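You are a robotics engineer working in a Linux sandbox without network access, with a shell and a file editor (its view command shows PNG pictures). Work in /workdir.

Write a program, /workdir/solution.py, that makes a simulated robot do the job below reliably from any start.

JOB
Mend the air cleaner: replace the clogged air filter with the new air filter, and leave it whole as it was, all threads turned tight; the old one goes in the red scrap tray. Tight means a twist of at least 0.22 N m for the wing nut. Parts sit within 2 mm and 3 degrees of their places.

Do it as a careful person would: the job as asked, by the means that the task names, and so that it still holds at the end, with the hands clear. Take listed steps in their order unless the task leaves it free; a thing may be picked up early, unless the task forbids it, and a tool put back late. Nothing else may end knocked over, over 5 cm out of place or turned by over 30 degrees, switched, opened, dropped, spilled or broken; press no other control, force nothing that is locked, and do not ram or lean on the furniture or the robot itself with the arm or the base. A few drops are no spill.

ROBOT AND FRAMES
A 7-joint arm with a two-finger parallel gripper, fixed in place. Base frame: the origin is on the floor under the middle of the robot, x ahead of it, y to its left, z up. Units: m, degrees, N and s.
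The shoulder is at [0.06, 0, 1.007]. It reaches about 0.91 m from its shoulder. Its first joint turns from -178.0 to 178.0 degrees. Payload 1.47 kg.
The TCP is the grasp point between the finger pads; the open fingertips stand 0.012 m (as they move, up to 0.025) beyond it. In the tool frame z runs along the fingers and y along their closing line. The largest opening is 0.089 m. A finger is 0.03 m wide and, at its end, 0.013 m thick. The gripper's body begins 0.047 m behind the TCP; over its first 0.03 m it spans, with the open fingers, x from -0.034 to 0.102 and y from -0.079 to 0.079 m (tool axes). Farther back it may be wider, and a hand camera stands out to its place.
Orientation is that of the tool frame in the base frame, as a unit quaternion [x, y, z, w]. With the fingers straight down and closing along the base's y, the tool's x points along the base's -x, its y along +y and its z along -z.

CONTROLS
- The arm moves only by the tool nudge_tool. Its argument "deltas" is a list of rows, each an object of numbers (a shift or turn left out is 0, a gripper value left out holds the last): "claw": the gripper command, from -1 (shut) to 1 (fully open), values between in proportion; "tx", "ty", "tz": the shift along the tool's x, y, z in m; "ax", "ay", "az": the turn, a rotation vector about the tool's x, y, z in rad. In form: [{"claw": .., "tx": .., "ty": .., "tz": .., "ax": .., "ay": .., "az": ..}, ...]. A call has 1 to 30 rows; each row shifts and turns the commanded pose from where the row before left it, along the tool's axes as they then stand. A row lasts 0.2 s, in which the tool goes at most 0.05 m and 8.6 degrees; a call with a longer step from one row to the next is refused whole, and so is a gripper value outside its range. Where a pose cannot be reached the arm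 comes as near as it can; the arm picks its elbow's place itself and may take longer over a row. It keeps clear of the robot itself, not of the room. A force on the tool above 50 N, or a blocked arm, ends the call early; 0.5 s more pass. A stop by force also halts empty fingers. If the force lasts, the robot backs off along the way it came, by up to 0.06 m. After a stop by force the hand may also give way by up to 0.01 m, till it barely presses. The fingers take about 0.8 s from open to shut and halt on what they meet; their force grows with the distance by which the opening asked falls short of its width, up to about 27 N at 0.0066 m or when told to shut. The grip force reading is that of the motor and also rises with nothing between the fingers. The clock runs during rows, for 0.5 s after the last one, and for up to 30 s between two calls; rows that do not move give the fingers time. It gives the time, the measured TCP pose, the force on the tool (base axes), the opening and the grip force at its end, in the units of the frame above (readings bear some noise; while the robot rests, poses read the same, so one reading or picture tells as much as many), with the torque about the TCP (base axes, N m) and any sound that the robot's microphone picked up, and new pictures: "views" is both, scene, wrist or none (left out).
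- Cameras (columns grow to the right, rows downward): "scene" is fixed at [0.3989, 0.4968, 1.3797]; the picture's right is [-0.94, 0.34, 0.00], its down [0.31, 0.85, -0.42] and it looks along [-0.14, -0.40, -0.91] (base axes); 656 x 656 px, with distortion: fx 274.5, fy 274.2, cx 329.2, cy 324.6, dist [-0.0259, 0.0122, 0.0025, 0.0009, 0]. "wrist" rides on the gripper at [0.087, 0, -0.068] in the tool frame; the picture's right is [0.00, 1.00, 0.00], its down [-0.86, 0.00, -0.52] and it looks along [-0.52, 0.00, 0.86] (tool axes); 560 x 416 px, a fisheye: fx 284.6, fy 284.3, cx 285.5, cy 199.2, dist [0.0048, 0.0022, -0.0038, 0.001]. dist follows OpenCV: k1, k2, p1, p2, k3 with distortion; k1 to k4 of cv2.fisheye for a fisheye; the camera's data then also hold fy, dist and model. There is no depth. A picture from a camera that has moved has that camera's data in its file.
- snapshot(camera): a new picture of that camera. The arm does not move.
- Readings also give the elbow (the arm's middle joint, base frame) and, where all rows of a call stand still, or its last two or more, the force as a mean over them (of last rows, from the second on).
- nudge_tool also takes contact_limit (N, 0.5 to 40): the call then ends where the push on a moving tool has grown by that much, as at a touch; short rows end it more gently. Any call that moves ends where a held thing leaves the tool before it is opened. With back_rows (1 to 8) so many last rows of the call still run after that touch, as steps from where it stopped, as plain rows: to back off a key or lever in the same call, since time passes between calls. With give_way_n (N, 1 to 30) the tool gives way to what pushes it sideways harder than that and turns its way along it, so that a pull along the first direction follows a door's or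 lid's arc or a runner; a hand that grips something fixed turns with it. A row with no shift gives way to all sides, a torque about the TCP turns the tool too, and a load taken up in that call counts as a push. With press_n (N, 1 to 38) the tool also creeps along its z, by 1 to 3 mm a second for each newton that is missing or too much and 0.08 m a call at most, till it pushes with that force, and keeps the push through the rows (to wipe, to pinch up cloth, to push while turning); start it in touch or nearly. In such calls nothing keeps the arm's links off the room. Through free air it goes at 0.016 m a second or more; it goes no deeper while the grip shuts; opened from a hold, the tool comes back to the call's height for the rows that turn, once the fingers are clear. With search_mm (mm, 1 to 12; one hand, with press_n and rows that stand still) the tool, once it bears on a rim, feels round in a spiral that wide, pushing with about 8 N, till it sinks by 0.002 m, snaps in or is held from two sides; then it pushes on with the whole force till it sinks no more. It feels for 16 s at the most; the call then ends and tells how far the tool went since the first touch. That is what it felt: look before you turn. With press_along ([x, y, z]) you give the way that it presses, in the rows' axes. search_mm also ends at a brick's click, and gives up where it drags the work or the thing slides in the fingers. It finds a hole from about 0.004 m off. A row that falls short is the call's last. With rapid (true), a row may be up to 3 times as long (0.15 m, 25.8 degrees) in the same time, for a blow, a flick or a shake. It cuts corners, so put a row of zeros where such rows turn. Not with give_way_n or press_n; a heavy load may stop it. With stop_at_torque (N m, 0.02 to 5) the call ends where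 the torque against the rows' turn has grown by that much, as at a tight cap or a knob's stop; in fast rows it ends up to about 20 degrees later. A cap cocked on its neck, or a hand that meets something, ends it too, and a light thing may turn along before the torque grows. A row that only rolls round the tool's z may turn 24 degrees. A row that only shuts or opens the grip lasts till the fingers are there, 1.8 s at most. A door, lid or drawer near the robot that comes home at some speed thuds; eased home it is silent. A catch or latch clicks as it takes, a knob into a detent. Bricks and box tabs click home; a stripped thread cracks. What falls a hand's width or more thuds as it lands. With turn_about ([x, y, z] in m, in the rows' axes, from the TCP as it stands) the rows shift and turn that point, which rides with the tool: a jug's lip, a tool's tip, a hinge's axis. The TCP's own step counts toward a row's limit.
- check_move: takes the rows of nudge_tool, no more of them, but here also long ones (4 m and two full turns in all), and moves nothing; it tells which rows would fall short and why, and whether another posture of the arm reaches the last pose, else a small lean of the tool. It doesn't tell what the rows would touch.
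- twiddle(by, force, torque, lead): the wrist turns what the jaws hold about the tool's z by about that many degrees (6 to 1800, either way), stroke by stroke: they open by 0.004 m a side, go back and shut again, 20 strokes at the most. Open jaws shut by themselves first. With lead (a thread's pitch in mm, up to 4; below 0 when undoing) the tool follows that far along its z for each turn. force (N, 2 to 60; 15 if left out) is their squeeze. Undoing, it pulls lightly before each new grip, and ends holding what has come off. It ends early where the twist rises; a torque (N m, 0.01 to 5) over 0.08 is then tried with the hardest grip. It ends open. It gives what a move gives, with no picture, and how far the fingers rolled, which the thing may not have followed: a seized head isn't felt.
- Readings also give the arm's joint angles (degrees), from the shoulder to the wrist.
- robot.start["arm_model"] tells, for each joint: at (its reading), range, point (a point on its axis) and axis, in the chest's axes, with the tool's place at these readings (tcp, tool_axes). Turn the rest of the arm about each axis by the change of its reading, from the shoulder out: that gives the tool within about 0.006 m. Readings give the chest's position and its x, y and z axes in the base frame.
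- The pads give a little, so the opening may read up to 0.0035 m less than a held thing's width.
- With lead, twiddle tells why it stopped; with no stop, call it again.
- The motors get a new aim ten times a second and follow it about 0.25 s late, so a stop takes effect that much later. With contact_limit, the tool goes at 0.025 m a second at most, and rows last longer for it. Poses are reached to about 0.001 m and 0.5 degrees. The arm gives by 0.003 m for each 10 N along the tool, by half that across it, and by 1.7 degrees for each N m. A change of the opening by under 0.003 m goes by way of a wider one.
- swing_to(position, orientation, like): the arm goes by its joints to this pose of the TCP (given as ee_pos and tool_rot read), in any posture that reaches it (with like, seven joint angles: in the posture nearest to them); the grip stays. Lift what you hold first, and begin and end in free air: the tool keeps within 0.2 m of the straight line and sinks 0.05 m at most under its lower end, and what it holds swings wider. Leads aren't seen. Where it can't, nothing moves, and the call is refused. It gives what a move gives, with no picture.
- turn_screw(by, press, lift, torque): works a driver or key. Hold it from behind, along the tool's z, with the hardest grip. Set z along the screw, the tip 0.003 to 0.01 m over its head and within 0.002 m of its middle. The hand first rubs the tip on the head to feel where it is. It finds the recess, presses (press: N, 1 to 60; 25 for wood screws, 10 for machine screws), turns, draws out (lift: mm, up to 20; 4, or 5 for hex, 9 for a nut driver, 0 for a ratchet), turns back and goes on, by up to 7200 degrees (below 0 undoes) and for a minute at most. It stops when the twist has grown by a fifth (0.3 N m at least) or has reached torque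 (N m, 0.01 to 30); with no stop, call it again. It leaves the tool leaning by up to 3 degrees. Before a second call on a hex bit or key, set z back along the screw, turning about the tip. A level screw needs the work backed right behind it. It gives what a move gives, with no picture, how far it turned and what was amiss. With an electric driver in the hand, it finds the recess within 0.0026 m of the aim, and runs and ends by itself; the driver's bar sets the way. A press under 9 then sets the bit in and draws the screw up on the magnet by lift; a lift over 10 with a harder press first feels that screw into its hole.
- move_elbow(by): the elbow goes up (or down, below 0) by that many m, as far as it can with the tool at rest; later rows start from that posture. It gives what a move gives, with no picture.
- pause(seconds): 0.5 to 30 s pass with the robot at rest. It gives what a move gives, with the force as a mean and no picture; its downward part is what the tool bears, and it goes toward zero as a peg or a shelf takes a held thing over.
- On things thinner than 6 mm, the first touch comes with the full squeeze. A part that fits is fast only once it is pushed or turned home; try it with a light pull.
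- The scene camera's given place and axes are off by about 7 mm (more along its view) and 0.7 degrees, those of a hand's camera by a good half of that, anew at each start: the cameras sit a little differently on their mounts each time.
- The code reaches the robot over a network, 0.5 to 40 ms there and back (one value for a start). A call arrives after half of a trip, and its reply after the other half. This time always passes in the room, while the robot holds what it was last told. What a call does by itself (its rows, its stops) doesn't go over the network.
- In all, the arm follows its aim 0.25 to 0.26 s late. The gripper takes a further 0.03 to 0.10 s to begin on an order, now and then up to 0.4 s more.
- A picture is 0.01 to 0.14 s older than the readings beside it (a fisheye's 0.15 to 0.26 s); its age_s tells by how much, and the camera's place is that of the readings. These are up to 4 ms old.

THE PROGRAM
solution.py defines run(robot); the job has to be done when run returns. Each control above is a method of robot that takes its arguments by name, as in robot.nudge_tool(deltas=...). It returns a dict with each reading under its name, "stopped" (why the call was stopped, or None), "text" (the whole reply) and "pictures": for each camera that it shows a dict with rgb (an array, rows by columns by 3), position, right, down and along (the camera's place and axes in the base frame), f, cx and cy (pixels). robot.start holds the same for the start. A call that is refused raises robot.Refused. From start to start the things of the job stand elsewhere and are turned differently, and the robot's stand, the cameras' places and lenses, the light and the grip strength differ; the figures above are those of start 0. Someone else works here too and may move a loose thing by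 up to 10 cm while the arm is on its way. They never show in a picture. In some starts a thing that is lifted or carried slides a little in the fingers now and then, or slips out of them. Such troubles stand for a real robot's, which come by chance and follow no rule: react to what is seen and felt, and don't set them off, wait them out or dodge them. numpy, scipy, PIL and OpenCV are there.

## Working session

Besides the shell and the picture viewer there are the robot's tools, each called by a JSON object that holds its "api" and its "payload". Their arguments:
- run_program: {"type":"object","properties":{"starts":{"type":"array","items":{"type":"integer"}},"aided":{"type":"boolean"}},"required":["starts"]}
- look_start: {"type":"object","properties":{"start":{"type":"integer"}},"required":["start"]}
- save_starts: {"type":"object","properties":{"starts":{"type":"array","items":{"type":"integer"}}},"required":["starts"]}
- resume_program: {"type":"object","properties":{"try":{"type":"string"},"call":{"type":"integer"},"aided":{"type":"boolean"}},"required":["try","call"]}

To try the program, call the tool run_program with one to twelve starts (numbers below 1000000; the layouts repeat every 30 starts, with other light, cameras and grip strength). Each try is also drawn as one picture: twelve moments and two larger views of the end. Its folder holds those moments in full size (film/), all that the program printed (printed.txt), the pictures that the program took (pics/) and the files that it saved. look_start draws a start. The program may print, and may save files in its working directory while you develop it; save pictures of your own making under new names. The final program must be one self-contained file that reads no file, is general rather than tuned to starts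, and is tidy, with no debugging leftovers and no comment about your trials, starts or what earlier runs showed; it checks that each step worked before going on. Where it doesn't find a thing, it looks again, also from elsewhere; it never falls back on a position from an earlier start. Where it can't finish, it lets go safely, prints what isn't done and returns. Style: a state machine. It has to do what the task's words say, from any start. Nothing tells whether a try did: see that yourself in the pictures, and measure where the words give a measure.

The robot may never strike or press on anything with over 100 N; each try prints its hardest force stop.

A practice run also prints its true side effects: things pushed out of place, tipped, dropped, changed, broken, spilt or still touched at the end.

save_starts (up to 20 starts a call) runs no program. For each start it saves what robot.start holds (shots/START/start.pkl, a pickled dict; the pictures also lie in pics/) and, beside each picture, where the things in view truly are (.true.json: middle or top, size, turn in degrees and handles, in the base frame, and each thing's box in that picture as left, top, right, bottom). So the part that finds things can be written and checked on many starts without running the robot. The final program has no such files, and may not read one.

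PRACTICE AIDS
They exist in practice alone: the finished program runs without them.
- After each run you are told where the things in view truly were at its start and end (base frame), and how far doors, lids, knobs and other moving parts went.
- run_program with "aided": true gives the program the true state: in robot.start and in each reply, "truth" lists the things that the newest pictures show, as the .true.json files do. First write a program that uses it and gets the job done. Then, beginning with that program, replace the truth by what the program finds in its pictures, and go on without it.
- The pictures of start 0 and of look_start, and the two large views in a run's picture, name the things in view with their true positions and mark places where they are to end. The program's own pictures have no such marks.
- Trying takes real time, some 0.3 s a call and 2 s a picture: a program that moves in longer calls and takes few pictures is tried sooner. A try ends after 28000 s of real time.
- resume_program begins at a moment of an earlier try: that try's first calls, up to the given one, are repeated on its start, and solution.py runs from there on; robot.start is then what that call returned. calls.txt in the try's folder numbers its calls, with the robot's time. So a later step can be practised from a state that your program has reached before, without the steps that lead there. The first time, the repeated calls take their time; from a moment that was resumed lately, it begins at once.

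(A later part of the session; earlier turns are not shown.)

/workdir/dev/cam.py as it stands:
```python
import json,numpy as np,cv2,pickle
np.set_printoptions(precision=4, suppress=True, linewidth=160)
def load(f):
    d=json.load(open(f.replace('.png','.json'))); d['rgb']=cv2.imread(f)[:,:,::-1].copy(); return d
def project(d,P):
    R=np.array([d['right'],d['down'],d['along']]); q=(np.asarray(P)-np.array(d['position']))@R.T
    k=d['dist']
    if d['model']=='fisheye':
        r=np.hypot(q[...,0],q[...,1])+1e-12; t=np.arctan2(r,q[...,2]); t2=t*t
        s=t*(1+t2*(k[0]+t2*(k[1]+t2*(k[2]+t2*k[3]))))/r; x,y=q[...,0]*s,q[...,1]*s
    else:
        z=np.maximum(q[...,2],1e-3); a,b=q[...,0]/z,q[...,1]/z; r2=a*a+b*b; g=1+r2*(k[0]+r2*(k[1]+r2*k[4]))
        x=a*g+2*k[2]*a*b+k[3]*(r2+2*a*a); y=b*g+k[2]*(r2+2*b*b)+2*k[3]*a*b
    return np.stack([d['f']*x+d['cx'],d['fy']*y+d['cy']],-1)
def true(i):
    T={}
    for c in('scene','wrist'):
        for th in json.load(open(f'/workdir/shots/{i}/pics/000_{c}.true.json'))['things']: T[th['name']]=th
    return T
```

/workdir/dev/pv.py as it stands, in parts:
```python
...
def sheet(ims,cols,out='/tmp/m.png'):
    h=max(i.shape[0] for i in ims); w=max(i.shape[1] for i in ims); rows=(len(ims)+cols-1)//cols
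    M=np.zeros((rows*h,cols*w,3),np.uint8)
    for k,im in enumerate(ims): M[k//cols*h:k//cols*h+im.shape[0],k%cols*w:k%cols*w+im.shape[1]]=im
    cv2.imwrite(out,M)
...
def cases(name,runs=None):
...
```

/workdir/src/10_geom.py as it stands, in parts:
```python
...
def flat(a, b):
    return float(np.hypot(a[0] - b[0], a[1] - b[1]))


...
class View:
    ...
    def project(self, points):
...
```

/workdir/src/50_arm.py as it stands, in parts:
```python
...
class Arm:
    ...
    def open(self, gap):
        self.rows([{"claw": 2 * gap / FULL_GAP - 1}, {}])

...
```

```bash
cd /workdir && cat src/50_arm.py src/60_hands.py
```

```text
# ---------------------------------------------------------------- the arm

FULL_GAP = 0.089
WRIST_BACK, WRIST_SIDE = 0.247, 0.076
EASY_SPAN, FULL_SPAN = 0.620, 0.634
MAX_ROLL = 145.0


class Trouble(Exception):
    """A step did not work as planned."""


def tips(gap):
    """How far the fingertips stand beyond the TCP."""
    return float(np.interp(gap, [0.0, 0.04, 0.06, FULL_GAP], [0.0245, 0.024, 0.021, 0.012]))


def hand_points(gap):
    """Points on the underside of the hand, in the tool's axes."""
    body = box(np.linspace(-0.034, 0.102, 7), np.linspace(-0.079, 0.079, 7), [-0.047])
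    fingers = [box((-0.015, 0.015), (-gap / 2 - out, gap / 2 + out), [z]) for out, z in ((0.013, 0.022), (0.018, 0.0), (0.04, -0.025))]
    return np.vstack([body, box([0.12], (-0.03, 0.03), [-0.06]), ring(0.06, -0.13, 8)[0], ring(0.06, -0.2, 8)[0],
                      ring(0.06, -0.26, 8)[0], *fingers])


class Arm:
    """Moves given as a point, the azimuth of the camera's side of the hand, and a lean toward that side."""

    def __init__(self, robot):
        self.robot = robot
        self.now = robot.start
        self.mount = np.zeros(6)
        self.shoulder = np.array(robot.start["chest position"]) + robot.start["arm_model"]["point"][1]

    @property
    def pos(self):
        return np.array(self.now["ee_pos"], float)

    @property
    def rot(self):
        return Rotation.from_quat(self.now["tool_rot"]).as_matrix()

    @property
    def az(self):
        return azimuth(self.rot[:, 1]) + 90.0

    @property
    def lean(self):
        return float(np.degrees(np.arcsin(self.rot[2, 0])))

    @property
    def gap(self):
        return self.now["finger_gap"]

    def bearing(self, point):
        v = np.asarray(point)[..., :2] - self.shoulder[:2]
        return np.degrees(np.arctan2(v[..., 1], v[..., 0]))

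    def roll_at(self, point, az):
        """About the reading of the last joint in this pose."""
        return wrap(self.bearing(point) - az)

    def span(self, point, az, lean):
        """How far the wrist is from the shoulder in this pose."""
        axis = down(az, lean)[:, 2]
        v = self.shoulder - (point - axis * WRIST_BACK)
        along = v @ axis
        return np.hypot(along, np.linalg.norm(v - along[..., None] * axis, axis=-1) - WRIST_SIDE)

    def least_lean(self, point, az):
        leans = sorted(np.arange(-30.0, 31.0, 2.0), key=abs)
        return min(leans, key=lambda lean: max(self.span(point, az, lean), FULL_SPAN))

    def within_reach(self, point, az, lean):
        """The point, drawn toward the shoulder as far as the arm needs."""
        for _ in range(100):
            if self.span(point, az, lean) <= FULL_SPAN:
                break
            point = point - 0.003 * heading(self.bearing(point))
        return point

    def call(self, control, **arguments):
        self.now = getattr(self.robot, control)(**arguments)
        return self.now["stopped"]

    def rows(self, rows, **options):
        for first in range(0, len(rows), 30):
            stopped = self.call("nudge_tool", deltas=rows[first:first + 30], **options)
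            if stopped:
                return stopped
        return None

    def turn_to(self, point, az):
        """The change of azimuth to this pose that keeps the last joint in its range."""
        roll = self.roll_at(self.pos, self.az)
        roll += 360 * round((self.now["joint angles"][6] - roll) / 360)
        if abs(wrap(az - self.az)) < 8:
            return wrap(az - self.az)
        return wrap(self.bearing(point) - self.bearing(self.pos)) - (self.roll_at(point, az) - roll)

    def line(self, point, az, lean, step):
        start, az0, lean0, change = self.pos, self.az, self.lean, self.turn_to(point, az)
        count = int(max(np.linalg.norm(point - start) / step, np.hypot(change, lean - lean0) / 7.5)) + 1
        rows, here, rot = [], start, self.rot
        for part in np.arange(1, count + 1) / count:
            there, aim = start + (point - start) * part, down(az0 + change * part, lean0 + (lean - lean0) * part)
            values = np.r_[rot.T @ (there - here), Rotation.from_matrix(rot.T @ aim).as_rotvec()]
            rows.append(dict(zip(("tx", "ty", "tz", "ax", "ay", "az"), map(float, values))))
            here, rot = there, aim
        return rows

    def go(self, point, az=None, lean=None, step=0.03):
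        """Goes in a straight line through free air."""
        az, lean = self.az if az is None else az, self.lean if lean is None else lean
        for _ in range(2):
            stopped = self.rows(self.line(point, az, lean, step) + [{}] * 2)
            if stopped:
                raise Trouble(stopped)
            if np.linalg.norm(self.pos - point) < 0.006 and abs(wrap(self.az - az)) < 3:
                return
        raise Trouble("the arm fell short of its aim")

    def settle(self, point, az, lean, within=0.0006):
        """Goes to a pose nearby and takes up the play of the joints with small shifts."""
        if np.linalg.norm(self.pos - point) > 0.002 or max(abs(wrap(self.az - az)), abs(self.lean - lean)) > 0.7:
            self.go(point, az, lean)
        for _ in range(4):
            if flat(self.pos, point) < within and abs(self.pos[2] - point[2]) < within + 0.0003:
                return
            shift = 0.6 * self.rot.T @ (point - self.pos)
            self.rows([dict(zip(("tx", "ty", "tz"), map(float, shift))), {}, {}])

    def feel(self, point, az, lean, force, step=0.002):
        """Goes slowly toward a point and tells whether it met something on the way."""
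        stopped = self.rows(self.line(point, az, lean, step), contact_limit=force)
        if stopped and "left the tool" in stopped:
            raise Trouble(stopped)
        return bool(stopped)

    def roll(self, deg, step=22.5, **options):
        """Rolls the hand, clockwise from above."""
        count = int(np.ceil(abs(deg) / step))
        return self.rows([{"az": float(np.radians(deg) / count)}] * count + [{}], **options)

    def swing(self, point, az, lean):
        """Goes by the joints into a posture with the elbow up."""
        like = [self.bearing(point), 10, 0, 85, 0, 85, self.roll_at(point, az)]
        stopped = self.call("swing_to", position=[float(v) for v in point], like=[float(v) for v in like],
                            orientation=[float(v) for v in Rotation.from_matrix(down(az, lean)).as_quat()])
        if stopped:
            raise Trouble(stopped)

    def open(self, gap):
        self.rows([{"claw": 2 * gap / FULL_GAP - 1}, {}])

    def shut(self):
        self.rows([{"claw": -1.0}, {}, {}])

    def weight(self):
        """The mean downward force on the tool at rest."""
        self.call("pause", seconds=0.5)
        return -self.now.get("mean force", self.now["contact_force"])[2]

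    def twist(self):
        """The mean torque against a clockwise roll."""
        readings = []
        for _ in range(4):
            self.call("pause", seconds=0.5)
            readings.append(self.now["ft_torque"][2])
        return float(np.mean(readings))

    def look(self):
        """A picture of the hand's camera, taken once the arm is at rest."""
        self.call("nudge_tool", deltas=[{}], views="wrist")
        half = self.gap / 2
        hand = [box((-0.04, 0.05), (-0.08, 0.08), (-0.06, -0.047))]
        for side in (-1, 1):
            hand.append(box((-0.016, 0.016), (side * (half - 0.001), side * (half + 0.016)), (-0.03, tips(self.gap) + 0.001)))
            hand.append(box((-0.02, 0.02), (side * (half + 0.004), side * (half + 0.04)), (-0.047, -0.018)))
        return View(self.now["pictures"]["wrist"], self.mount, [solid @ self.rot.T + self.pos for solid in hand])


# ---------------------------------------------------------------- handling the parts

AZIMUTHS = np.arange(0.0, 360.0, 15.0)
LEANS = (0, 5, -5, 10, -10, 15, 20, 25, 30, 35, 40, 45, 50)
SEARCH = [np.zeros(3)] + [radius * heading(deg) for radius, gap in ((0.0015, 60), (0.003, 45)) for deg in range(0, 360, gap)]


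@dataclass
class Hold:
    """A part in the fingers: its foot in the tool's axes, the hand's lean at which it is upright, and the camera's error in both."""

    kind: Kind
    foot: np.ndarray
    lean: float
    bias: np.ndarray = 0.0


def grasp_offset(kind, az, lean):
    """From a standing part's foot to the TCP that grasps it. A leaning pad takes it near the pad's low corner."""
    slope = np.sin(np.radians(lean))
    aside = np.clip(0.03 * slope, -0.009, 0.009)
    return UP * (kind.floor + (0.015 - abs(aside)) * abs(slope)) - down(az, lean) @ [-aside, 0, tips(kind.width)]


class Handler:
    """Finds, picks, carries, sets down and inserts the parts around the cleaner."""

    def __init__(self, arm, axis, bench):
        self.arm, self.axis, self.bench = arm, axis, bench
        self.places = {}
        self.hold = None

    def note(self, kind, pose):
        self.places[kind] = pose
        self.bench.put(kind, kind.solids, pose, BENCH_Z)

    def review(self, view, but=None):
        """Follows the things on the bench that someone has moved, and tells whether there were any."""
        moved = False
        for kind, pose in list(self.places.items()):
            if kind is not but and kind in self.bench.things:
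                seen = find_part(kind, view, self.bench, pose, 0.16)
                if seen is not None and flat(seen, pose) > (0.035 if kind is SCRAP_TRAY else 0.01):
                    self.note(kind, seen)
                    moved = True
        return moved

    def stance(self, kind, feet, bonus=0.0, azimuths=AZIMUTHS, but=None):
        """Of these places and azimuths, the one that leaves the hand most room with least lean: foot, az, lean."""
        arm, room, hand = self.arm, self.bench.room(but or kind), hand_points(kind.opening)
        over, bonus = self.axis + UP * CARRY_Z, np.broadcast_to(bonus, len(feet))
        best = (-np.inf, None)
        for lean in [self.hold.lean] if self.hold else LEANS:
            for az in azimuths:
                tcp = feet + grasp_offset(kind, az, lean)
                roll = arm.roll_at(tcp, az)
                score = bonus - 0.00003 * abs(roll) - abs(lean) * (0.01 if kind is WING_NUT else 0.0006)
                fine = (abs(roll) <= MAX_ROLL) & (arm.span(tcp, az, lean) <= EASY_SPAN) & (score + 0.049 > best[0])
                if kind is not WING_NUT:
                    fine &= (abs(arm.roll_at(over, az)) <= MAX_ROLL) & (abs(arm.roll_at(over, az) - roll) < 90)
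                    fine &= arm.span(over, az, lean) <= FULL_SPAN
                if fine.any():
                    clear = room(tcp[fine][:, None] + hand @ down(az, lean).T).min(1)
                    score = score[fine] + np.minimum(clear, 0.025) + 3 * np.minimum(clear, 0.008)
                    if score.max() > best[0]:
                        best = (score.max(), (feet[fine][np.argmax(score)], az, lean))
        if best[1] is None:
            raise Trouble(f"the hand cannot get at a place for the {kind.name}")
        return best[1]

    def parking(self, kind):
        spots, margins = self.bench.free_spots(abs(kind.solids[0][:, 0]).max(), kind)
        if not len(spots):
            raise Trouble(f"no room for the {kind.name}")
        far = np.linalg.norm((spots - self.axis)[:, :2], axis=1)
        return self.stance(kind, spots, np.minimum(margins, 0.02) - 0.04 * far)

    def rise(self):
        arm = self.arm
        if arm.pos[2] < CARRY_Z - 0.04:
            arm.go(arm.pos + 0.03 * UP, step=0.015)
        if arm.pos[2] < CARRY_Z - 0.005:
            arm.go(arm.within_reach(at(arm.pos, CARRY_Z), arm.az, arm.lean))

    def travel(self, point, az, lean):
        """Goes up, across and warily down to a point. Wide turns are made over the cleaner, where there is room."""
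        arm = self.arm
        if flat(point, arm.pos) > 0.015 or abs(arm.turn_to(point, az)) > 25 or abs(lean - arm.lean) > 3:
            self.rise()
            if abs(arm.turn_to(point, az)) > 25:
                over = at(self.axis, CARRY_Z)
                if flat(arm.pos, over) > 0.03:
                    arm.go(arm.within_reach(over, arm.az, arm.lean))
                arm.go(arm.within_reach(over, az, lean), az, lean)
            arm.go(arm.within_reach(at(point, max(CARRY_Z, point[2])), az, lean), az, lean)
        if point[2] < min(arm.pos[2], CARRY_Z) - 0.01:
            if arm.feel(point, az, lean, 5.0, step=0.005):
                raise Trouble("something is in the hand's way")
        elif np.linalg.norm(point - arm.pos) > 0.003 or abs(wrap(az - arm.az)) > 2:
            arm.go(point, az, lean)

    def view_from(self, place, z):
        """A picture from over a place, the hand turned the way that has room."""
        _, az, lean = self.stance(NEW_FILTER, at(place, z - FILTER_H)[None])
        self.travel(self.arm.within_reach(at(place, z), az, lean), az, lean)
        return self.arm.look()

    def locate(self, kind):
        """Looks for a thing over the place where it last was, then over the rest of the bench."""
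        along = self.bench.grid.rot[:, 0]
        places = [self.places[kind]] if kind in self.places else []
        for place in places + [self.axis + shift * along for shift in (-0.12, 0.0, -0.22, 0.15)]:
            pose = find_part(kind, self.view_from(place, CARRY_Z + 0.01), self.bench, place, 0.25)
            if pose is not None:
                self.note(kind, pose)
                return pose
        raise Trouble(f"the {kind.name} is not in sight")

    def pick(self, kind):
        """Picks a part off the bench, looking again on the way down."""
        arm = self.arm
        pose = self.places[kind] if kind in self.bench.things else self.locate(kind)
        for _ in range(6):
            azimuths = pose[2] + np.array([0.0, 180.0]) if kind is WING_NUT else AZIMUTHS
            foot, az, lean = self.stance(kind, at(pose, BENCH_Z)[None], azimuths=azimuths)
            for height in (0.11, 0.045):
                self.travel(arm.within_reach(foot + grasp_offset(kind, az, lean) + height * UP, az, lean), az, lean)
                view = arm.look()
                seen = find_part(kind, view, self.bench, pose, 0.15)
                if seen is None:
                    pose = self.locate(kind)
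                    break
                turned_by = wrap(seen[2] - az, 180) if kind is WING_NUT else 0
                moved, pose, foot = flat(seen, pose), seen, at(seen, BENCH_Z)
                self.note(kind, pose)
                if moved > 0.012 or abs(turned_by) > 12 or (height > 0.1 and self.review(view, kind)):
                    break
                az += turned_by
            else:
                self.grasp(kind, foot, az, lean)
                del self.bench.things[kind]
                return self.lift()
        raise Trouble(f"the {kind.name} does not stay in place")

    def grasp(self, kind, foot, az, lean):
        arm = self.arm
        tcp = foot + grasp_offset(kind, az, lean)
        self.travel(tcp + 0.04 * UP, az, lean)
        arm.open(max(kind.opening, 0.016))
        arm.settle(tcp + 0.028 * UP, az, lean, 0.001)
        if arm.feel(tcp, az, lean, 3.0, step=0.004):
            raise Trouble(f"the fingers struck something at the {kind.name}")
        arm.settle(tcp, az, lean)
        arm.shut()
        if abs(arm.gap - kind.width) > min(0.004, 0.6 * kind.width):
            raise Trouble(f"the fingers did not close on the {kind.name}")
        self.hold = Hold(kind, arm.rot.T @ (foot - arm.pos) * [1, 0, 1], arm.lean)
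        seen = self.sight_hold(arm.look())
        if seen is not None:
            self.hold.bias = seen - [*self.hold.foot, self.hold.lean]

    def holding(self):
        return self.hold is not None and abs(self.arm.gap - self.hold.kind.width) < min(0.006, 0.6 * self.hold.kind.width)

    def sight_hold(self, view):
        """The foot and the lean of the held part as its outline gives them, or None."""
        arm, hold = self.arm, self.hold
        if hold.kind is WING_NUT:
            return None

        def place(values, *_):
            return arm.rot @ down(0, values[3]).T, arm.pos + arm.rot @ values[:3]

        values, agrees = fit(place, [(view, hold.kind.traces)], np.r_[hold.foot, hold.lean] + hold.bias,
                             [0.004, 0.001, 0.004, 4], (10, 6, 3, 2))
        return values if agrees > hold.kind.least else None

    def check_hold(self):
        """Makes sure that the part is still in the fingers and follows a slide; gives the picture."""
        arm, hold = self.arm, self.hold
        view = arm.look()
        if not self.holding():
            raise Trouble(f"the {hold.kind.name} slipped out of the fingers")
        seen = self.sight_hold(view)
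        if seen is not None:
            seen -= hold.bias
            if np.linalg.norm(seen[:3] - hold.foot) > 0.0012 or abs(seen[3] - hold.lean) > 1.5:
                hold.foot, hold.lean = seen[:3] * [1, 0, 1], seen[3]
        view.fingers += [solid @ (arm.rot @ down(0, hold.lean).T).T + self.foot() for solid in hold.kind.solids]
        return view

    def lift(self):
        """Draws the held part straight up and checks that it came along."""
        arm = self.arm
        if arm.feel(arm.pos + 0.015 * UP, arm.az, arm.lean, 10.0, step=0.004):
            raise Trouble(f"the {self.hold.kind.name} does not come free")
        self.rise()
        self.check_hold()

    def tcp_for(self, foot, az):
        return foot - down(az, self.hold.lean) @ self.hold.foot

    def foot(self):
        return self.arm.pos + self.arm.rot @ self.hold.foot

    def carry(self, foot, az):
        """Brings the held part's foot to a point, or over it no lower than the height for carrying; gives a picture."""
        tcp = self.tcp_for(foot, az)
        self.travel(self.arm.within_reach(at(tcp, max(tcp[2], CARRY_Z)), az, self.hold.lean), az, self.hold.lean)
        return self.check_hold()

    def release(self):
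        self.arm.open(max(self.hold.kind.opening, 0.02))
        self.hold = None
        self.rise()

    def set_down(self, foot, az):
        name = self.hold.kind.name
        self.travel(self.tcp_for(foot + 0.025 * UP, az), az, self.hold.lean)
        self.check_hold()
        if not self.arm.feel(self.tcp_for(foot - 0.008 * UP, az), az, self.hold.lean, 2.0):
            raise Trouble(f"the {name} did not touch down")
        if self.foot()[2] > foot[2] + 0.015:
            raise Trouble(f"something is in the way of the {name}")
        self.release()

    def park(self):
        """Sets the held part down on a free place of the bench."""
        kind = self.hold.kind
        for _ in range(4):
            foot, az, _ = self.parking(kind)
            if not self.review(self.carry(foot, az)):
                break
        self.set_down(foot, az)
        self.note(kind, np.array([foot[0], foot[1], az]))

    def insert(self, seat):
        """Lowers the held part over the stud to its seat, feeling round for the way in, and lets go."""
        arm, az, name = self.arm, self.arm.az, self.hold.kind.name
        self.carry(at(self.axis, NUT_START + 0.02), az)
        arm.settle(self.tcp_for(at(self.axis, NUT_START + 0.02), az), az, self.hold.lean, 0.002)
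        if arm.feel(self.tcp_for(at(self.axis, seat + 0.028), az), az, self.hold.lean, 4.0, step=0.005):
            raise Trouble(f"the {name} caught on the stud")
        for offset in SEARCH:
            self.check_hold()
            arm.settle(self.tcp_for(at(self.axis + offset, seat + 0.024), az), az, self.hold.lean)
            arm.feel(self.tcp_for(at(self.axis + offset, seat - 0.004), az), az, self.hold.lean, 4.0)
            self.check_hold()
            if self.foot()[2] < seat + 0.003:
                return self.release()
            arm.go(arm.pos + 0.012 * UP)
        raise Trouble(f"the {name} does not go down on its seat")
```

```bash
cd /workdir && cat src/70_job.py; cat dev/mk.sh dev/wrap.py dev/drops.py dev/ed.py dev/lg.sh
```

```text
# ---------------------------------------------------------------- the job

UNDO, DO_UP = -1, 1
STROKE_END = 90.0
ON_HUB = 0.0342
TRIES = 4


class Job:
    """The state machine: each state is a method that does one step, checks it and names the next."""

    def __init__(self, robot):
        self.robot, self.arm = robot, Arm(robot)
        self.cleaner = self.tray = self.hands = None
        self.views = []
        self.tight_z = None

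    def run(self):
        state, troubles = "survey", Counter()
        while state != "done":
            try:
                state = getattr(self, state)()
            except (Trouble, self.robot.Refused) as trouble:
                troubles[state] += 1
                print(f"{state}: {trouble}")
                self.let_go()
                if troubles[state] >= TRIES:
                    print(f"Not done: stopped at the step '{state}'.")
                    return
        print("The air cleaner is mended.")

    def let_go(self):
        """Puts down what the fingers hold, or opens them, and takes the hand up."""
        arm, hands = self.arm, self.hands
        if hands is None:
            return
        try:
            if hands.holding():
                hands.lift()
                hands.park()
        except (Trouble, self.robot.Refused) as trouble:
            print(f"putting down: {trouble}")
        if hands.hold:
            hands.places[hands.hold.kind], hands.hold = hands.foot(), None
        try:
            arm.open(min(arm.gap + 0.015, FULL_GAP))
            hands.rise()
        except (Trouble, self.robot.Refused) as trouble:
            print(f"withdrawing: {trouble}")

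    def survey(self):
        """Finds the scrap tray with the scene camera, and the cleaner beside it with the hand's camera."""
        arm = self.arm
        scene = View(self.robot.snapshot(camera="scene")["pictures"]["scene"])
        guesses = [place for score, place, _ in find_trays(scene, arm.shoulder, 0.95, 3)
                   if score > 0.35 and 0.3 < flat(place, arm.shoulder) < 0.9]
        guesses += [arm.shoulder + 0.55 * heading(deg) for deg in (0, 40, 80, 120, -40, -80, -120)]
        arm.go(at(arm.pos, max(arm.pos[2], 1.12)))
        for guess in guesses:
            bearing = arm.bearing(guess)
            arm.swing(arm.within_reach(at(guess, 1.10) - 0.055 * heading(bearing), bearing, 22), bearing, 22)
            self.views = [arm.look()]
            score, tray, yaw = find_trays(self.views[0], guess, 0.4)[0]
            self.cleaner = find_cleaner(self.views[0], tray) if score > 0.6 else None
            if self.cleaner is not None:
                self.tray = np.array([tray[0], tray[1], yaw])
                return "measure"
        raise Trouble("the air cleaner is not in sight")

    def measure(self):
        """Looks at the cleaner from all round, which fixes its axis and how the camera sits on the hand."""
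        arm, views = self.arm, []
        for z, roll in ((1.02, 0), (0.96, 130), (0.90, 90), (0.90, 0), (0.90, -90), (0.96, -130)):
            point, az = at(self.cleaner, z), arm.bearing(self.cleaner) - roll
            lean = arm.least_lean(point, az)
            arm.go(arm.within_reach(point, az, lean), az, lean)
            views.append(arm.look())

        def place(values, view, part):
            view.remount(values[:6])
            return turn(UP, values[8 if part is PLATE else 9]), at(values[6:8], BENCH_Z if part is PLATE else NUT_SEAT)

        spread = [0.004] * 3 + [0.007] * 3 + [0.01, 0.01, 5, 10]
        rough, _ = fit(place, [(view, PLATE) for view in views], [0] * 6 + [*self.cleaner, 0], spread, (12, 6, 3))
        nut = best_standing(views[3], NUT, [[*rough[6:8], yaw] for yaw in range(0, 180, 30)], NUT_SEAT, 0.4)
        if nut is None:
            raise Trouble("the wing nut does not show on the cleaner")
        sights = [(view, part) for view in views for part in (PLATE, NUT)]
        values, agrees = fit(place, sights, [*rough[:9], nut[2]], spread, (5, 3, 2, 2))
        if agrees < 0.6:
            raise Trouble("the views of the cleaner do not agree")
        arm.mount, self.cleaner = values[:6], values[6:9]
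        self.views += views
        for view in self.views:
            view.remount(arm.mount)
        return "chart"

    def chart(self):
        """Charts the bench from the views so far, with the tray and the new filter on it."""
        axis = at(self.cleaner, 0)
        bench = Bench(axis, self.cleaner[2])
        self.hands = Handler(self.arm, axis, bench)
        self.hands.note(SCRAP_TRAY, self.tray)
        bench.chart(self.views)
        for view in self.views[1:]:
            pose = find_part(NEW_FILTER, view, bench, axis, 0.4)
            if pose is not None:
                self.hands.note(NEW_FILTER, pose)
                break
        else:
            self.hands.locate(NEW_FILTER)
        bench.chart(self.views)
        return "unscrew"

    def nut_on_stud(self):
        """The height and the wings' azimuth of the nut on the stud, or None."""
        arm, axis = self.arm, self.hands.axis
        az = arm.az if abs(arm.roll_at(axis, arm.az)) < MAX_ROLL else arm.bearing(axis)
        self.hands.travel(at(axis, 0.915), az, 0)
        if arm.gap < 0.04:
            arm.open(0.05)
        view = arm.look()
        fits = [fit(lambda values, *_: (turn(UP, values[1]), at(axis, values[0])), [(view, NUT)],
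                    [NUT_SEAT + 0.003, yaw], [0.004, 15], (8, 4, 2)) for yaw in range(0, 180, 30)]
        values, agrees = max(fits, key=lambda f: f[1])
        return values if agrees > 0.5 else None

    def pinch_nut(self, sense):
        """Pinches the wings of the nut on the stud, the wrist at the start of a stroke; gives the TCP's height."""
        arm, axis = self.arm, self.hands.axis
        seen = self.nut_on_stud()
        if seen is None:
            raise Trouble("the wing nut is not on the stud")
        z, wings = seen
        az = arm.bearing(axis) - sense * (wrap(sense * arm.roll_at(axis, wings) + 50, 180) - 50)
        arm.go(at(axis, 0.915), az, 0)
        arm.open(WING_NUT.opening)
        arm.settle(at(axis, z + ON_HUB + 0.012), az, 0)
        met = arm.feel(at(axis, z + ON_HUB - 0.004), az, 0, 2.0, step=0.001)
        if not met or abs(arm.pos[2] - z - ON_HUB) > 0.003:
            raise Trouble("the fingertips did not come down on the nut's hub")
        height = arm.pos[2] + 0.001
        self.regrip(height, az)
        return height

    def regrip(self, height, az):
        self.arm.settle(at(self.hands.axis, height), az, 0, 0.0006)
        self.arm.shut()
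        if abs(self.arm.gap - WING_NUT.width) > 0.002:
            raise Trouble("the fingers did not close on the nut's wings")

    def next_stroke(self, sense, height):
        """Lets go of the wings, rolls back by half a turn and pinches them again."""
        az = self.arm.az + 180 * sense
        self.arm.open(0.05)
        self.arm.roll(-180 * sense)
        self.regrip(height, az)

    def stroke_left(self, sense):
        return STROKE_END - sense * self.arm.roll_at(self.hands.axis, self.arm.az)

    def nut_is_caught(self):
        """Tries the pinched nut with a light pull."""
        arm, start = self.arm, self.arm.pos[2]
        for pulls in range(1, 7):
            arm.rows([{"tz": -0.0015}])
            if arm.weight() > 3.0:
                arm.rows([{"tz": 0.0015 * pulls}])
                return True
            if arm.pos[2] > start + 0.003:
                break
        return False

    def unscrew(self):
        arm = self.arm
        height = self.pinch_nut(UNDO)
        self.tight_z = self.tight_z or height
        for _ in range(24):
            stroke = self.stroke_left(UNDO)
            stopped = arm.roll(-stroke)
            if stopped or arm.gap > WING_NUT.width + 0.003:
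                raise Trouble("the wings slipped in the fingers")
            height += PITCH * stroke / 360
            if height > self.tight_z + 0.004 and not self.nut_is_caught():
                self.hands.hold = Hold(WING_NUT, np.array([0, 0, ON_HUB + 0.001]), 0.0)
                return "park_nut"
            self.next_stroke(UNDO, height)
        raise Trouble("the wing nut does not come off")

    def park_nut(self):
        hands = self.hands
        if hands.hold:
            hands.lift()
            hands.park()
        elif WING_NUT not in hands.bench.things:
            if self.nut_on_stud() is not None:
                return "unscrew"
            hands.locate(WING_NUT)
        return "remove_cover"

    def on_cleaner(self, kind, seat):
        """The foot of a part that sits on the cleaner, or None."""
        view = self.hands.view_from(self.hands.axis, CARRY_Z)
        fits = [fit(lambda values, *_: (np.eye(3), values), [(view, kind.traces if kind is LID else kind.traces[:1])],
                    at(self.hands.axis, seat + up), [0.002, 0.002, 0.002], (8, 4, 2)) for up in (0, 0.008, 0.018)]
        foot, agrees = max(fits, key=lambda f: f[1])
        return foot if agrees > kind.least else None

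    def remove_cover(self):
        hands = self.hands
        if LID in hands.bench.things:
            return "scrap_old"
        if self.on_cleaner(LID, COVER_SEAT) is None:
            hands.locate(LID)
            return "scrap_old"
        _, az, lean = hands.parking(LID)
        hands.grasp(LID, at(hands.axis, COVER_SEAT), az, lean)
        hands.lift()
        hands.park()
        return "scrap_old"

    def scrap_old(self):
        hands = self.hands
        if self.on_cleaner(OLD_FILTER, FILTER_SEAT) is None and OLD_FILTER in hands.places:
            hands.pick(OLD_FILTER)
        else:
            _, az, lean = hands.stance(OLD_FILTER, at(hands.places[SCRAP_TRAY], TRAY_FLOOR)[None], but=SCRAP_TRAY)
            hands.grasp(OLD_FILTER, at(hands.axis, FILTER_SEAT), az, lean)
            hands.lift()
        for _ in range(4):
            foot, az, _ = hands.stance(OLD_FILTER, at(hands.places[SCRAP_TRAY], TRAY_FLOOR)[None], but=SCRAP_TRAY)
            seen = find_part(SCRAP_TRAY, hands.carry(foot, az), hands.bench, foot, 0.2)
            hands.note(SCRAP_TRAY, hands.locate(SCRAP_TRAY) if seen is None else seen)
            if flat(hands.places[SCRAP_TRAY], foot) < 0.012:
                hands.set_down(foot, az)
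                return "fit_filter"
        raise Trouble("the scrap tray does not stay in place")

    def fit_filter(self):
        self.hands.pick(NEW_FILTER)
        self.hands.insert(FILTER_SEAT)
        return "fit_cover"

    def fit_cover(self):
        self.hands.pick(LID)
        self.hands.insert(COVER_SEAT)
        return "start_nut"

    def start_nut(self):
        arm, hands = self.arm, self.hands
        hands.pick(WING_NUT)
        az = arm.bearing(hands.axis) + 140
        hands.carry(at(hands.axis, NUT_START), az)
        hands.travel(hands.tcp_for(at(hands.axis, NUT_START + 0.015), az), az, 0)
        for offset in SEARCH[:7]:
            hands.check_hold()
            arm.settle(hands.tcp_for(at(hands.axis + offset, NUT_START + 0.009), az), az, 0)
            if not arm.feel(hands.tcp_for(at(hands.axis + offset, NUT_START - 0.004), az), az, 0, 2.0, step=0.001):
                raise Trouble("the wing nut did not meet the stud")
            arm.rows([{"tz": 0.001}])
            arm.roll(280, step=12, stop_at_torque=0.2)
            if self.nut_is_caught():
                hands.release()
                return "tighten"
            arm.go(arm.pos + 0.008 * UP)
        raise Trouble("the wing nut does not take the thread")

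    def tighten(self):
        arm = self.arm
        height = self.pinch_nut(DO_UP)
        for _ in range(24):
            stroke = self.stroke_left(DO_UP)
            while self.stroke_left(DO_UP) > 5:
                step = 22.5 if height > self.tight_z + 0.0015 else 8
                if not arm.roll(self.stroke_left(DO_UP), step, stop_at_torque=0.2):
                    break
                if self.snug():
                    arm.open(0.03)
                    return "inspect"
            height = max(height - PITCH * stroke / 360, self.tight_z)
            self.next_stroke(DO_UP, height)
        raise Trouble("the wing nut does not get tight")

    def snug(self):
        """Turns on by small steps while the nut resists, and tells whether it became tight."""
        arm = self.arm
        for steps in range(1, 11):
            arm.roll(5)
            twist = arm.twist()
            if twist > TIGHT:
                return True
            if twist < 0.1 and steps >= 3:
                break
        return False

    def inspect(self):
        seen = self.nut_on_stud()
        if seen is None or abs(seen[0] - NUT_SEAT) > 0.002:
            raise Trouble("the wing nut is not down on the cover")
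        self.hands.rise()
        return "done"


def run(robot):
    Job(robot).run()
#!/bin/bash
cd /workdir; cat src/*.py dev/wrap.py > solution.py; python3 -m pyflakes solution.py 2>/dev/null | grep -v "redefinition" | head; python3 -c "import ast;ast.parse(open('solution.py').read())"


# ---- development logging
import pickle as _pk, traceback as _tb, inspect as _ins, time as _time
_log=open('log.txt','w'); _views=[]; _n=[0]; _truth={}
def _say(*a): print(*a,file=_log,flush=True)
def _f(v,k=1e3,d=1): return '['+' '.join(f'{x*k:.{d}f}' for x in v)+']'
def _stack(): return '/'.join(f.function for f in _ins.stack(0)[2:12][::-1] if f.function not in('run','rows','call','<module>','_call','_run_code','_run_module_code','run_path','_run_module_as_main','_look','_fit','<listcomp>'))
_c=Arm.call
def _call(self,control,**k):
    r=_c(self,control,**k); n=self.now; _n[0]+=1
    d=k.get('deltas'); o={a:b for a,b in k.items() if a not in('deltas','position','orientation','like')}
    _say(f"{_n[0]+1} t={n['t']} {_stack()} {len(d) if d else control} {o or ''} p={_f(self.pos)} az={wrap(self.az):.1f} L={self.lean:.1f} gap={self.gap*1e3:.1f} ff={n['finger_force']} F={_f(n.get('mean force',n['contact_force']),1)} Tz={n['ft_torque'][2]} q3={n['joint angles'][2]:.0f} q7={n['joint angles'][6]:.0f}",('STOP '+r[:90]) if r else '', ('HEARD '+str(n['heard'])) if n.get('heard') else '')
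    if n.get('truth') and k.get('views'):
        for t in n['truth']:
            if t['name'] in('wing nut','air cleaner cover','new air filter','clogged air filter','red scrap tray'):
                s=(tuple(t['centre']),t['yaw'],t['tilt'])
                rel=self.rot.T@(np.array(t['centre'])-self.pos); held=np.linalg.norm(rel)<.05 and n['finger_force']>5
                if _truth.get(t['name'])!=s: _truth[t['name']]=s; _say('   HELD' if held else '   TRUE',t['name'],_f(rel) if held else _f(t['centre'],d=0),'yaw',t['yaw'],'tilt',t['tilt'])
    return r
Arm.call=_call
_l=Arm.look
def _look(self):
    v=_l(self); _views.append(dict(call=_n[0]+1,where=_stack(),picture=v.picture,fingers=v.fingers,mount=self.mount,pos=self.pos,rot=self.rot,gap=self.gap,truth=self.now.get('truth'))); return v
Arm.look=_look
_fit0=fit
def fit(place,sights,guess,spread,reaches):
    x,q=_fit0(place,sights,guess,spread,reaches)
    if q>.3: _say('   fit','/'.join(_stack().split('/')[-2:]),np.round(x,4).tolist(),round(q,2))
    return x,q
def run(robot):
    job=Job(robot)
    try: job.run()
    except Exception: _say(_tb.format_exc()); print(_tb.format_exc()[-400:])
    finally:
        for v in _views: v['picture']={k:x for k,x in v['picture'].items() if k!='rgb'}
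        _pk.dump(dict(views=_views,cleaner=job.cleaner,mount=job.arm.mount,bench=job.hands and (job.hands.bench.like,job.hands.bench.unlike)),open('log.pkl','wb'))

# ---- data collection: drop every part at an awkward spot
def run(robot):
    job=Job(robot); arm=job.arm
    rng=np.random.default_rng(int(abs(robot.start['pictures']['scene']['position'][0])*1e7)%100000)
    def drop(lo,hi,side,name):
        hands=job.hands; hands.rise(); yaw=job.cleaner[2]
        way=heading(yaw+(0 if side>0 else 180)+rng.uniform(-35,35)); d=rng.uniform(lo,hi); out=rng.random()<.5 or side>0
        az,lean=arm.az,arm.lean
        p=at(hands.tcp_for(hands.axis+way*d,az),CARRY_Z); v=way*(1 if out else -1)
        hands.travel(arm.within_reach(p-v*0.04,az,lean),az,lean)
        rows=arm.line(arm.within_reach(p+v*0.02,az,lean),az,lean,0.021); rows[1]['claw']=2*(arm.gap+0.009)/FULL_GAP-1
        arm.rows(rows+[{}]*3); hands.hold=None; arm.open(0.02)
        _say('DROP',name,round(d*1e3))
        for roll in (-70,0,70):
            point=at(hands.axis+way*d,0.98); az=arm.bearing(point)-roll; lean=arm.least_lean(point,az)
            arm.go(at(arm.pos,0.98)) if arm.pos[2]<.96 else 0
            arm.go(arm.within_reach(point,az,lean),az,lean); arm.look(); _views[-1]['drop']=(name,point,{getattr(k,'name',k):s for k,s in hands.bench.things.items()})
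    def step(f):
        try: f()
        except (Trouble,robot.Refused) as e: print('trouble',str(e)[:50]); job.hands.hold=None; arm.open(min(arm.gap+.02,.088)); job.hands.rise()
    try:
        job.survey(); job.measure(); job.chart(); hands=job.hands
        job.unscrew()
        step(lambda:(hands.lift(),drop(0.0,0.06,rng.choice([-1,1]),'wing nut')))
        step(lambda:job.remove_cover())
        def old():
            _, az, lean = hands.stance(OLD_FILTER, at(hands.places[SCRAP_TRAY], TRAY_FLOOR)[None], but=SCRAP_TRAY)
            hands.grasp(OLD_FILTER, at(hands.axis, FILTER_SEAT), az, lean); hands.lift(); drop(0.03,0.16,1,'clogged air filter')
        step(old)
        step(lambda:(hands.pick(NEW_FILTER),drop(0.005,0.09,-1,'new air filter')))
        step(lambda:(hands.pick(LID),drop(0.005,0.11,-1,'air cleaner cover')))
    except Exception: _say(_tb.format_exc()); print(_tb.format_exc()[-300:])
    finally:
        for v in _views: v['picture']={k:x for k,x in v['picture'].items() if k!='rgb'}
        _pk.dump(dict(views=_views,cleaner=job.cleaner,mount=job.arm.mount,bench=job.hands and (job.hands.bench.like,job.hands.bench.unlike)),open('log.pkl','wb'))
def sub(f,a,b,n=1):
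    f='/workdir/src/'+f if '/' not in f else f
    s=open(f).read(); assert a in s,(f,a); open(f,'w').write(s.replace(a,b,n))
def cut(f,a,b,new):
    f='/workdir/src/'+f if '/' not in f else f
    s=open(f).read(); i=s.index(a); j=s.index(b,i) if b else len(s); open(f,'w').write(s[:i]+new+s[j:])
#!/bin/bash
# lg.sh run from to
awk -v a=$2 -v b=$3 '/^[0-9]+ t=/{n=$1} n>=a&&n<=b' runs/$1/log.txt | grep -v EXTRA | sed -E "s/ ff=[0-9.]+//; s/ q3=.* q7=-?[0-9]+//; s/\{'views': 'wrist'\}//; s/'contact_limit'/cl/; s/stopped in //; s/t=[0-9.]+ //; s/: the force on the tool.*//; s/ Tz=-?0.0[0-9]?//; s/([0-9]+) [a-z_]+\//\1 /" | cut -c1-${4:-150}
```

```bash
cd /workdir && cat dev/pv.py; ls runs | tail -30; nproc; free -g | head -2; ls /tmp/*.py
```

```text
import sys,glob,time; sys.path.insert(0,'/workdir/dev')
from cam import load,true
exec(''.join(open(f).read() for f in sorted(glob.glob('/workdir/src/[0-4]*.py'))))
np.set_printoptions(precision=4, suppress=True, linewidth=170)
STARTS=[31,32,33,36,37,42,43,47,49,52,55,58]
def pics(s): return sorted(glob.glob(f'/workdir/runs/010_start{s}/pics/*wrist.png'))[1:]
def draw(view,items,box=None,sc=3,pad=15):
    pts=[(view.project(p),c) for p,c in items if len(p)]
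    if box is None:
        a=np.vstack([p for p,c in pts]); box=np.r_[np.maximum(a.min(0)-pad,0),a.max(0)+pad].astype(int)
    x0,y0,x1,y1=box
    im=cv2.resize(view.rgb[y0:y1,x0:x1,::-1].astype(np.uint8),None,fx=sc,fy=sc,interpolation=cv2.INTER_CUBIC)
    for p,c in pts:
        for u in p: cv2.circle(im,tuple(np.round(((u-[x0,y0]+.5)*sc-.5)*16).astype(int).tolist()),14,c,-1,cv2.LINE_AA,4)
    return im
def sheet(ims,cols,out='/tmp/m.png'):
    h=max(i.shape[0] for i in ims); w=max(i.shape[1] for i in ims); rows=(len(ims)+cols-1)//cols
    M=np.zeros((rows*h,cols*w,3),np.uint8)
    for k,im in enumerate(ims): M[k//cols*h:k//cols*h+im.shape[0],k%cols*w:k%cols*w+im.shape[1]]=im
    cv2.imwrite(out,M)
import pickle
S11=[32,33,36,42,55,34,35,38,39,50,59]
def views11(s): return [View(p,None,f) for p,f,_ in pickle.load(open(f'/workdir/runs/011_start{s}/log.pkl','rb'))]
def runlog(r):
    L=pickle.load(open(f'/workdir/runs/{r}/log.pkl','rb')); fs=sorted(glob.glob(f'/workdir/runs/{r}/pics/*wrist.png'),key=lambda f:int(f.split('/')[-1].split('_')[0]))[1:]
    assert len(fs)==len(L['views']),(len(fs),len(L['views']))
    for d,f in zip(L['views'],fs): d['file']=f
    return L
def mkview(L,d):
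    p=dict(d['picture']); p['rgb']=cv2.imread(d['file'])[:,:,::-1].copy(); return View(p,L['mount'],d['fingers'])
def mkbench(L):
    b=Bench(at(L['cleaner'],0),L['cleaner'][2]); b.like,b.unlike=L['bench']; return b
def tr(d,name):
    return next((t for t in d['truth'] or [] if t['name']==name),None)
def overlay(v,part,rot,shift,**k): return draw(v,[(t.seen(v,rot,shift)[0],(0,0,255)) for t in part],**k)
def cases(name,runs=None):
    for r in runs or [f'016_start{s}' for s in (40,41,42,44,45,46,48,51)]:
        L=runlog(r); ds=[d for d in L['views'] if 'drop' in d]
        for k in range(0,len(ds),3):
            if ds[k]['drop'][0]!=name: continue
            t=next((tr(d,name) for d in ds[k:k+3][::-1] if tr(d,name)),None)
            if t and t['centre'][2]>0.7:
                b=mkbench(L); b.things=dict(ds[k]['drop'][2])
                yield r[-2:],[mkview(L,d) for d in ds[k:k+3]],b,ds[k]['drop'][1],t
011_start42
011_start50
011_start54
011_start55
011_start59
012_start32
012_start36
012_start39
012_start42
013_start42
014_start32
014_start33
014_start36
014_start39
015_start30
015_start31
015_start33
015_start34
015_start35
015_start36
015_start37
015_start38
016_start40
016_start41
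016_start42
016_start44
016_start45
016_start46
016_start48
016_start51
2
               total        used        free      shared  buff/cache   available
Mem:               3           0           3           0           0           3
/tmp/t.py
/tmp/t1.py
/tmp/t10.py
/tmp/t11.py
/tmp/t12.py
/tmp/t13.py
/tmp/t14.py
/tmp/t15.py
/tmp/t16.py
/tmp/t17.py
/tmp/t18.py
/tmp/t2.py
/tmp/t3.py
/tmp/t4.py
/tmp/t5.py
/tmp/t6.py
/tmp/t7.py
/tmp/t8.py
/tmp/t9.py
```

```bash
cd /workdir && cat > /tmp/t19.py <<'E'
exec(open('/workdir/dev/pv.py').read())
ims=[]
for s,views,b,pt,t in cases('air cleaner cover'):
    print(s,t['centre'],t['tilt'],t['yaw'],np.round(flat(t['centre'],b.grid.middle),3))
    for v in views:
        c=v.project(np.array(t['centre'])); x,y=np.clip(c-[95,95],0,[560-190,416-190]).astype(int)
        ims.append(v.rgb[y:y+190,x:x+190,::-1].astype(np.uint8))
sheet(ims,6)
E
python3 /tmp/t19.py
```

```text
40 [0.803, 0.01, 0.767] 180 -37.0 0.234
41 [0.213, 0.617, 0.818] 74 -151.0 0.017
44 [0.628, -0.342, 0.767] 180 -109.0 0.166
46 [0.681, 0.201, 0.818] 66 115.0 0.013
48 [0.564, 0.563, 0.767] 180 60.0 0.311
```

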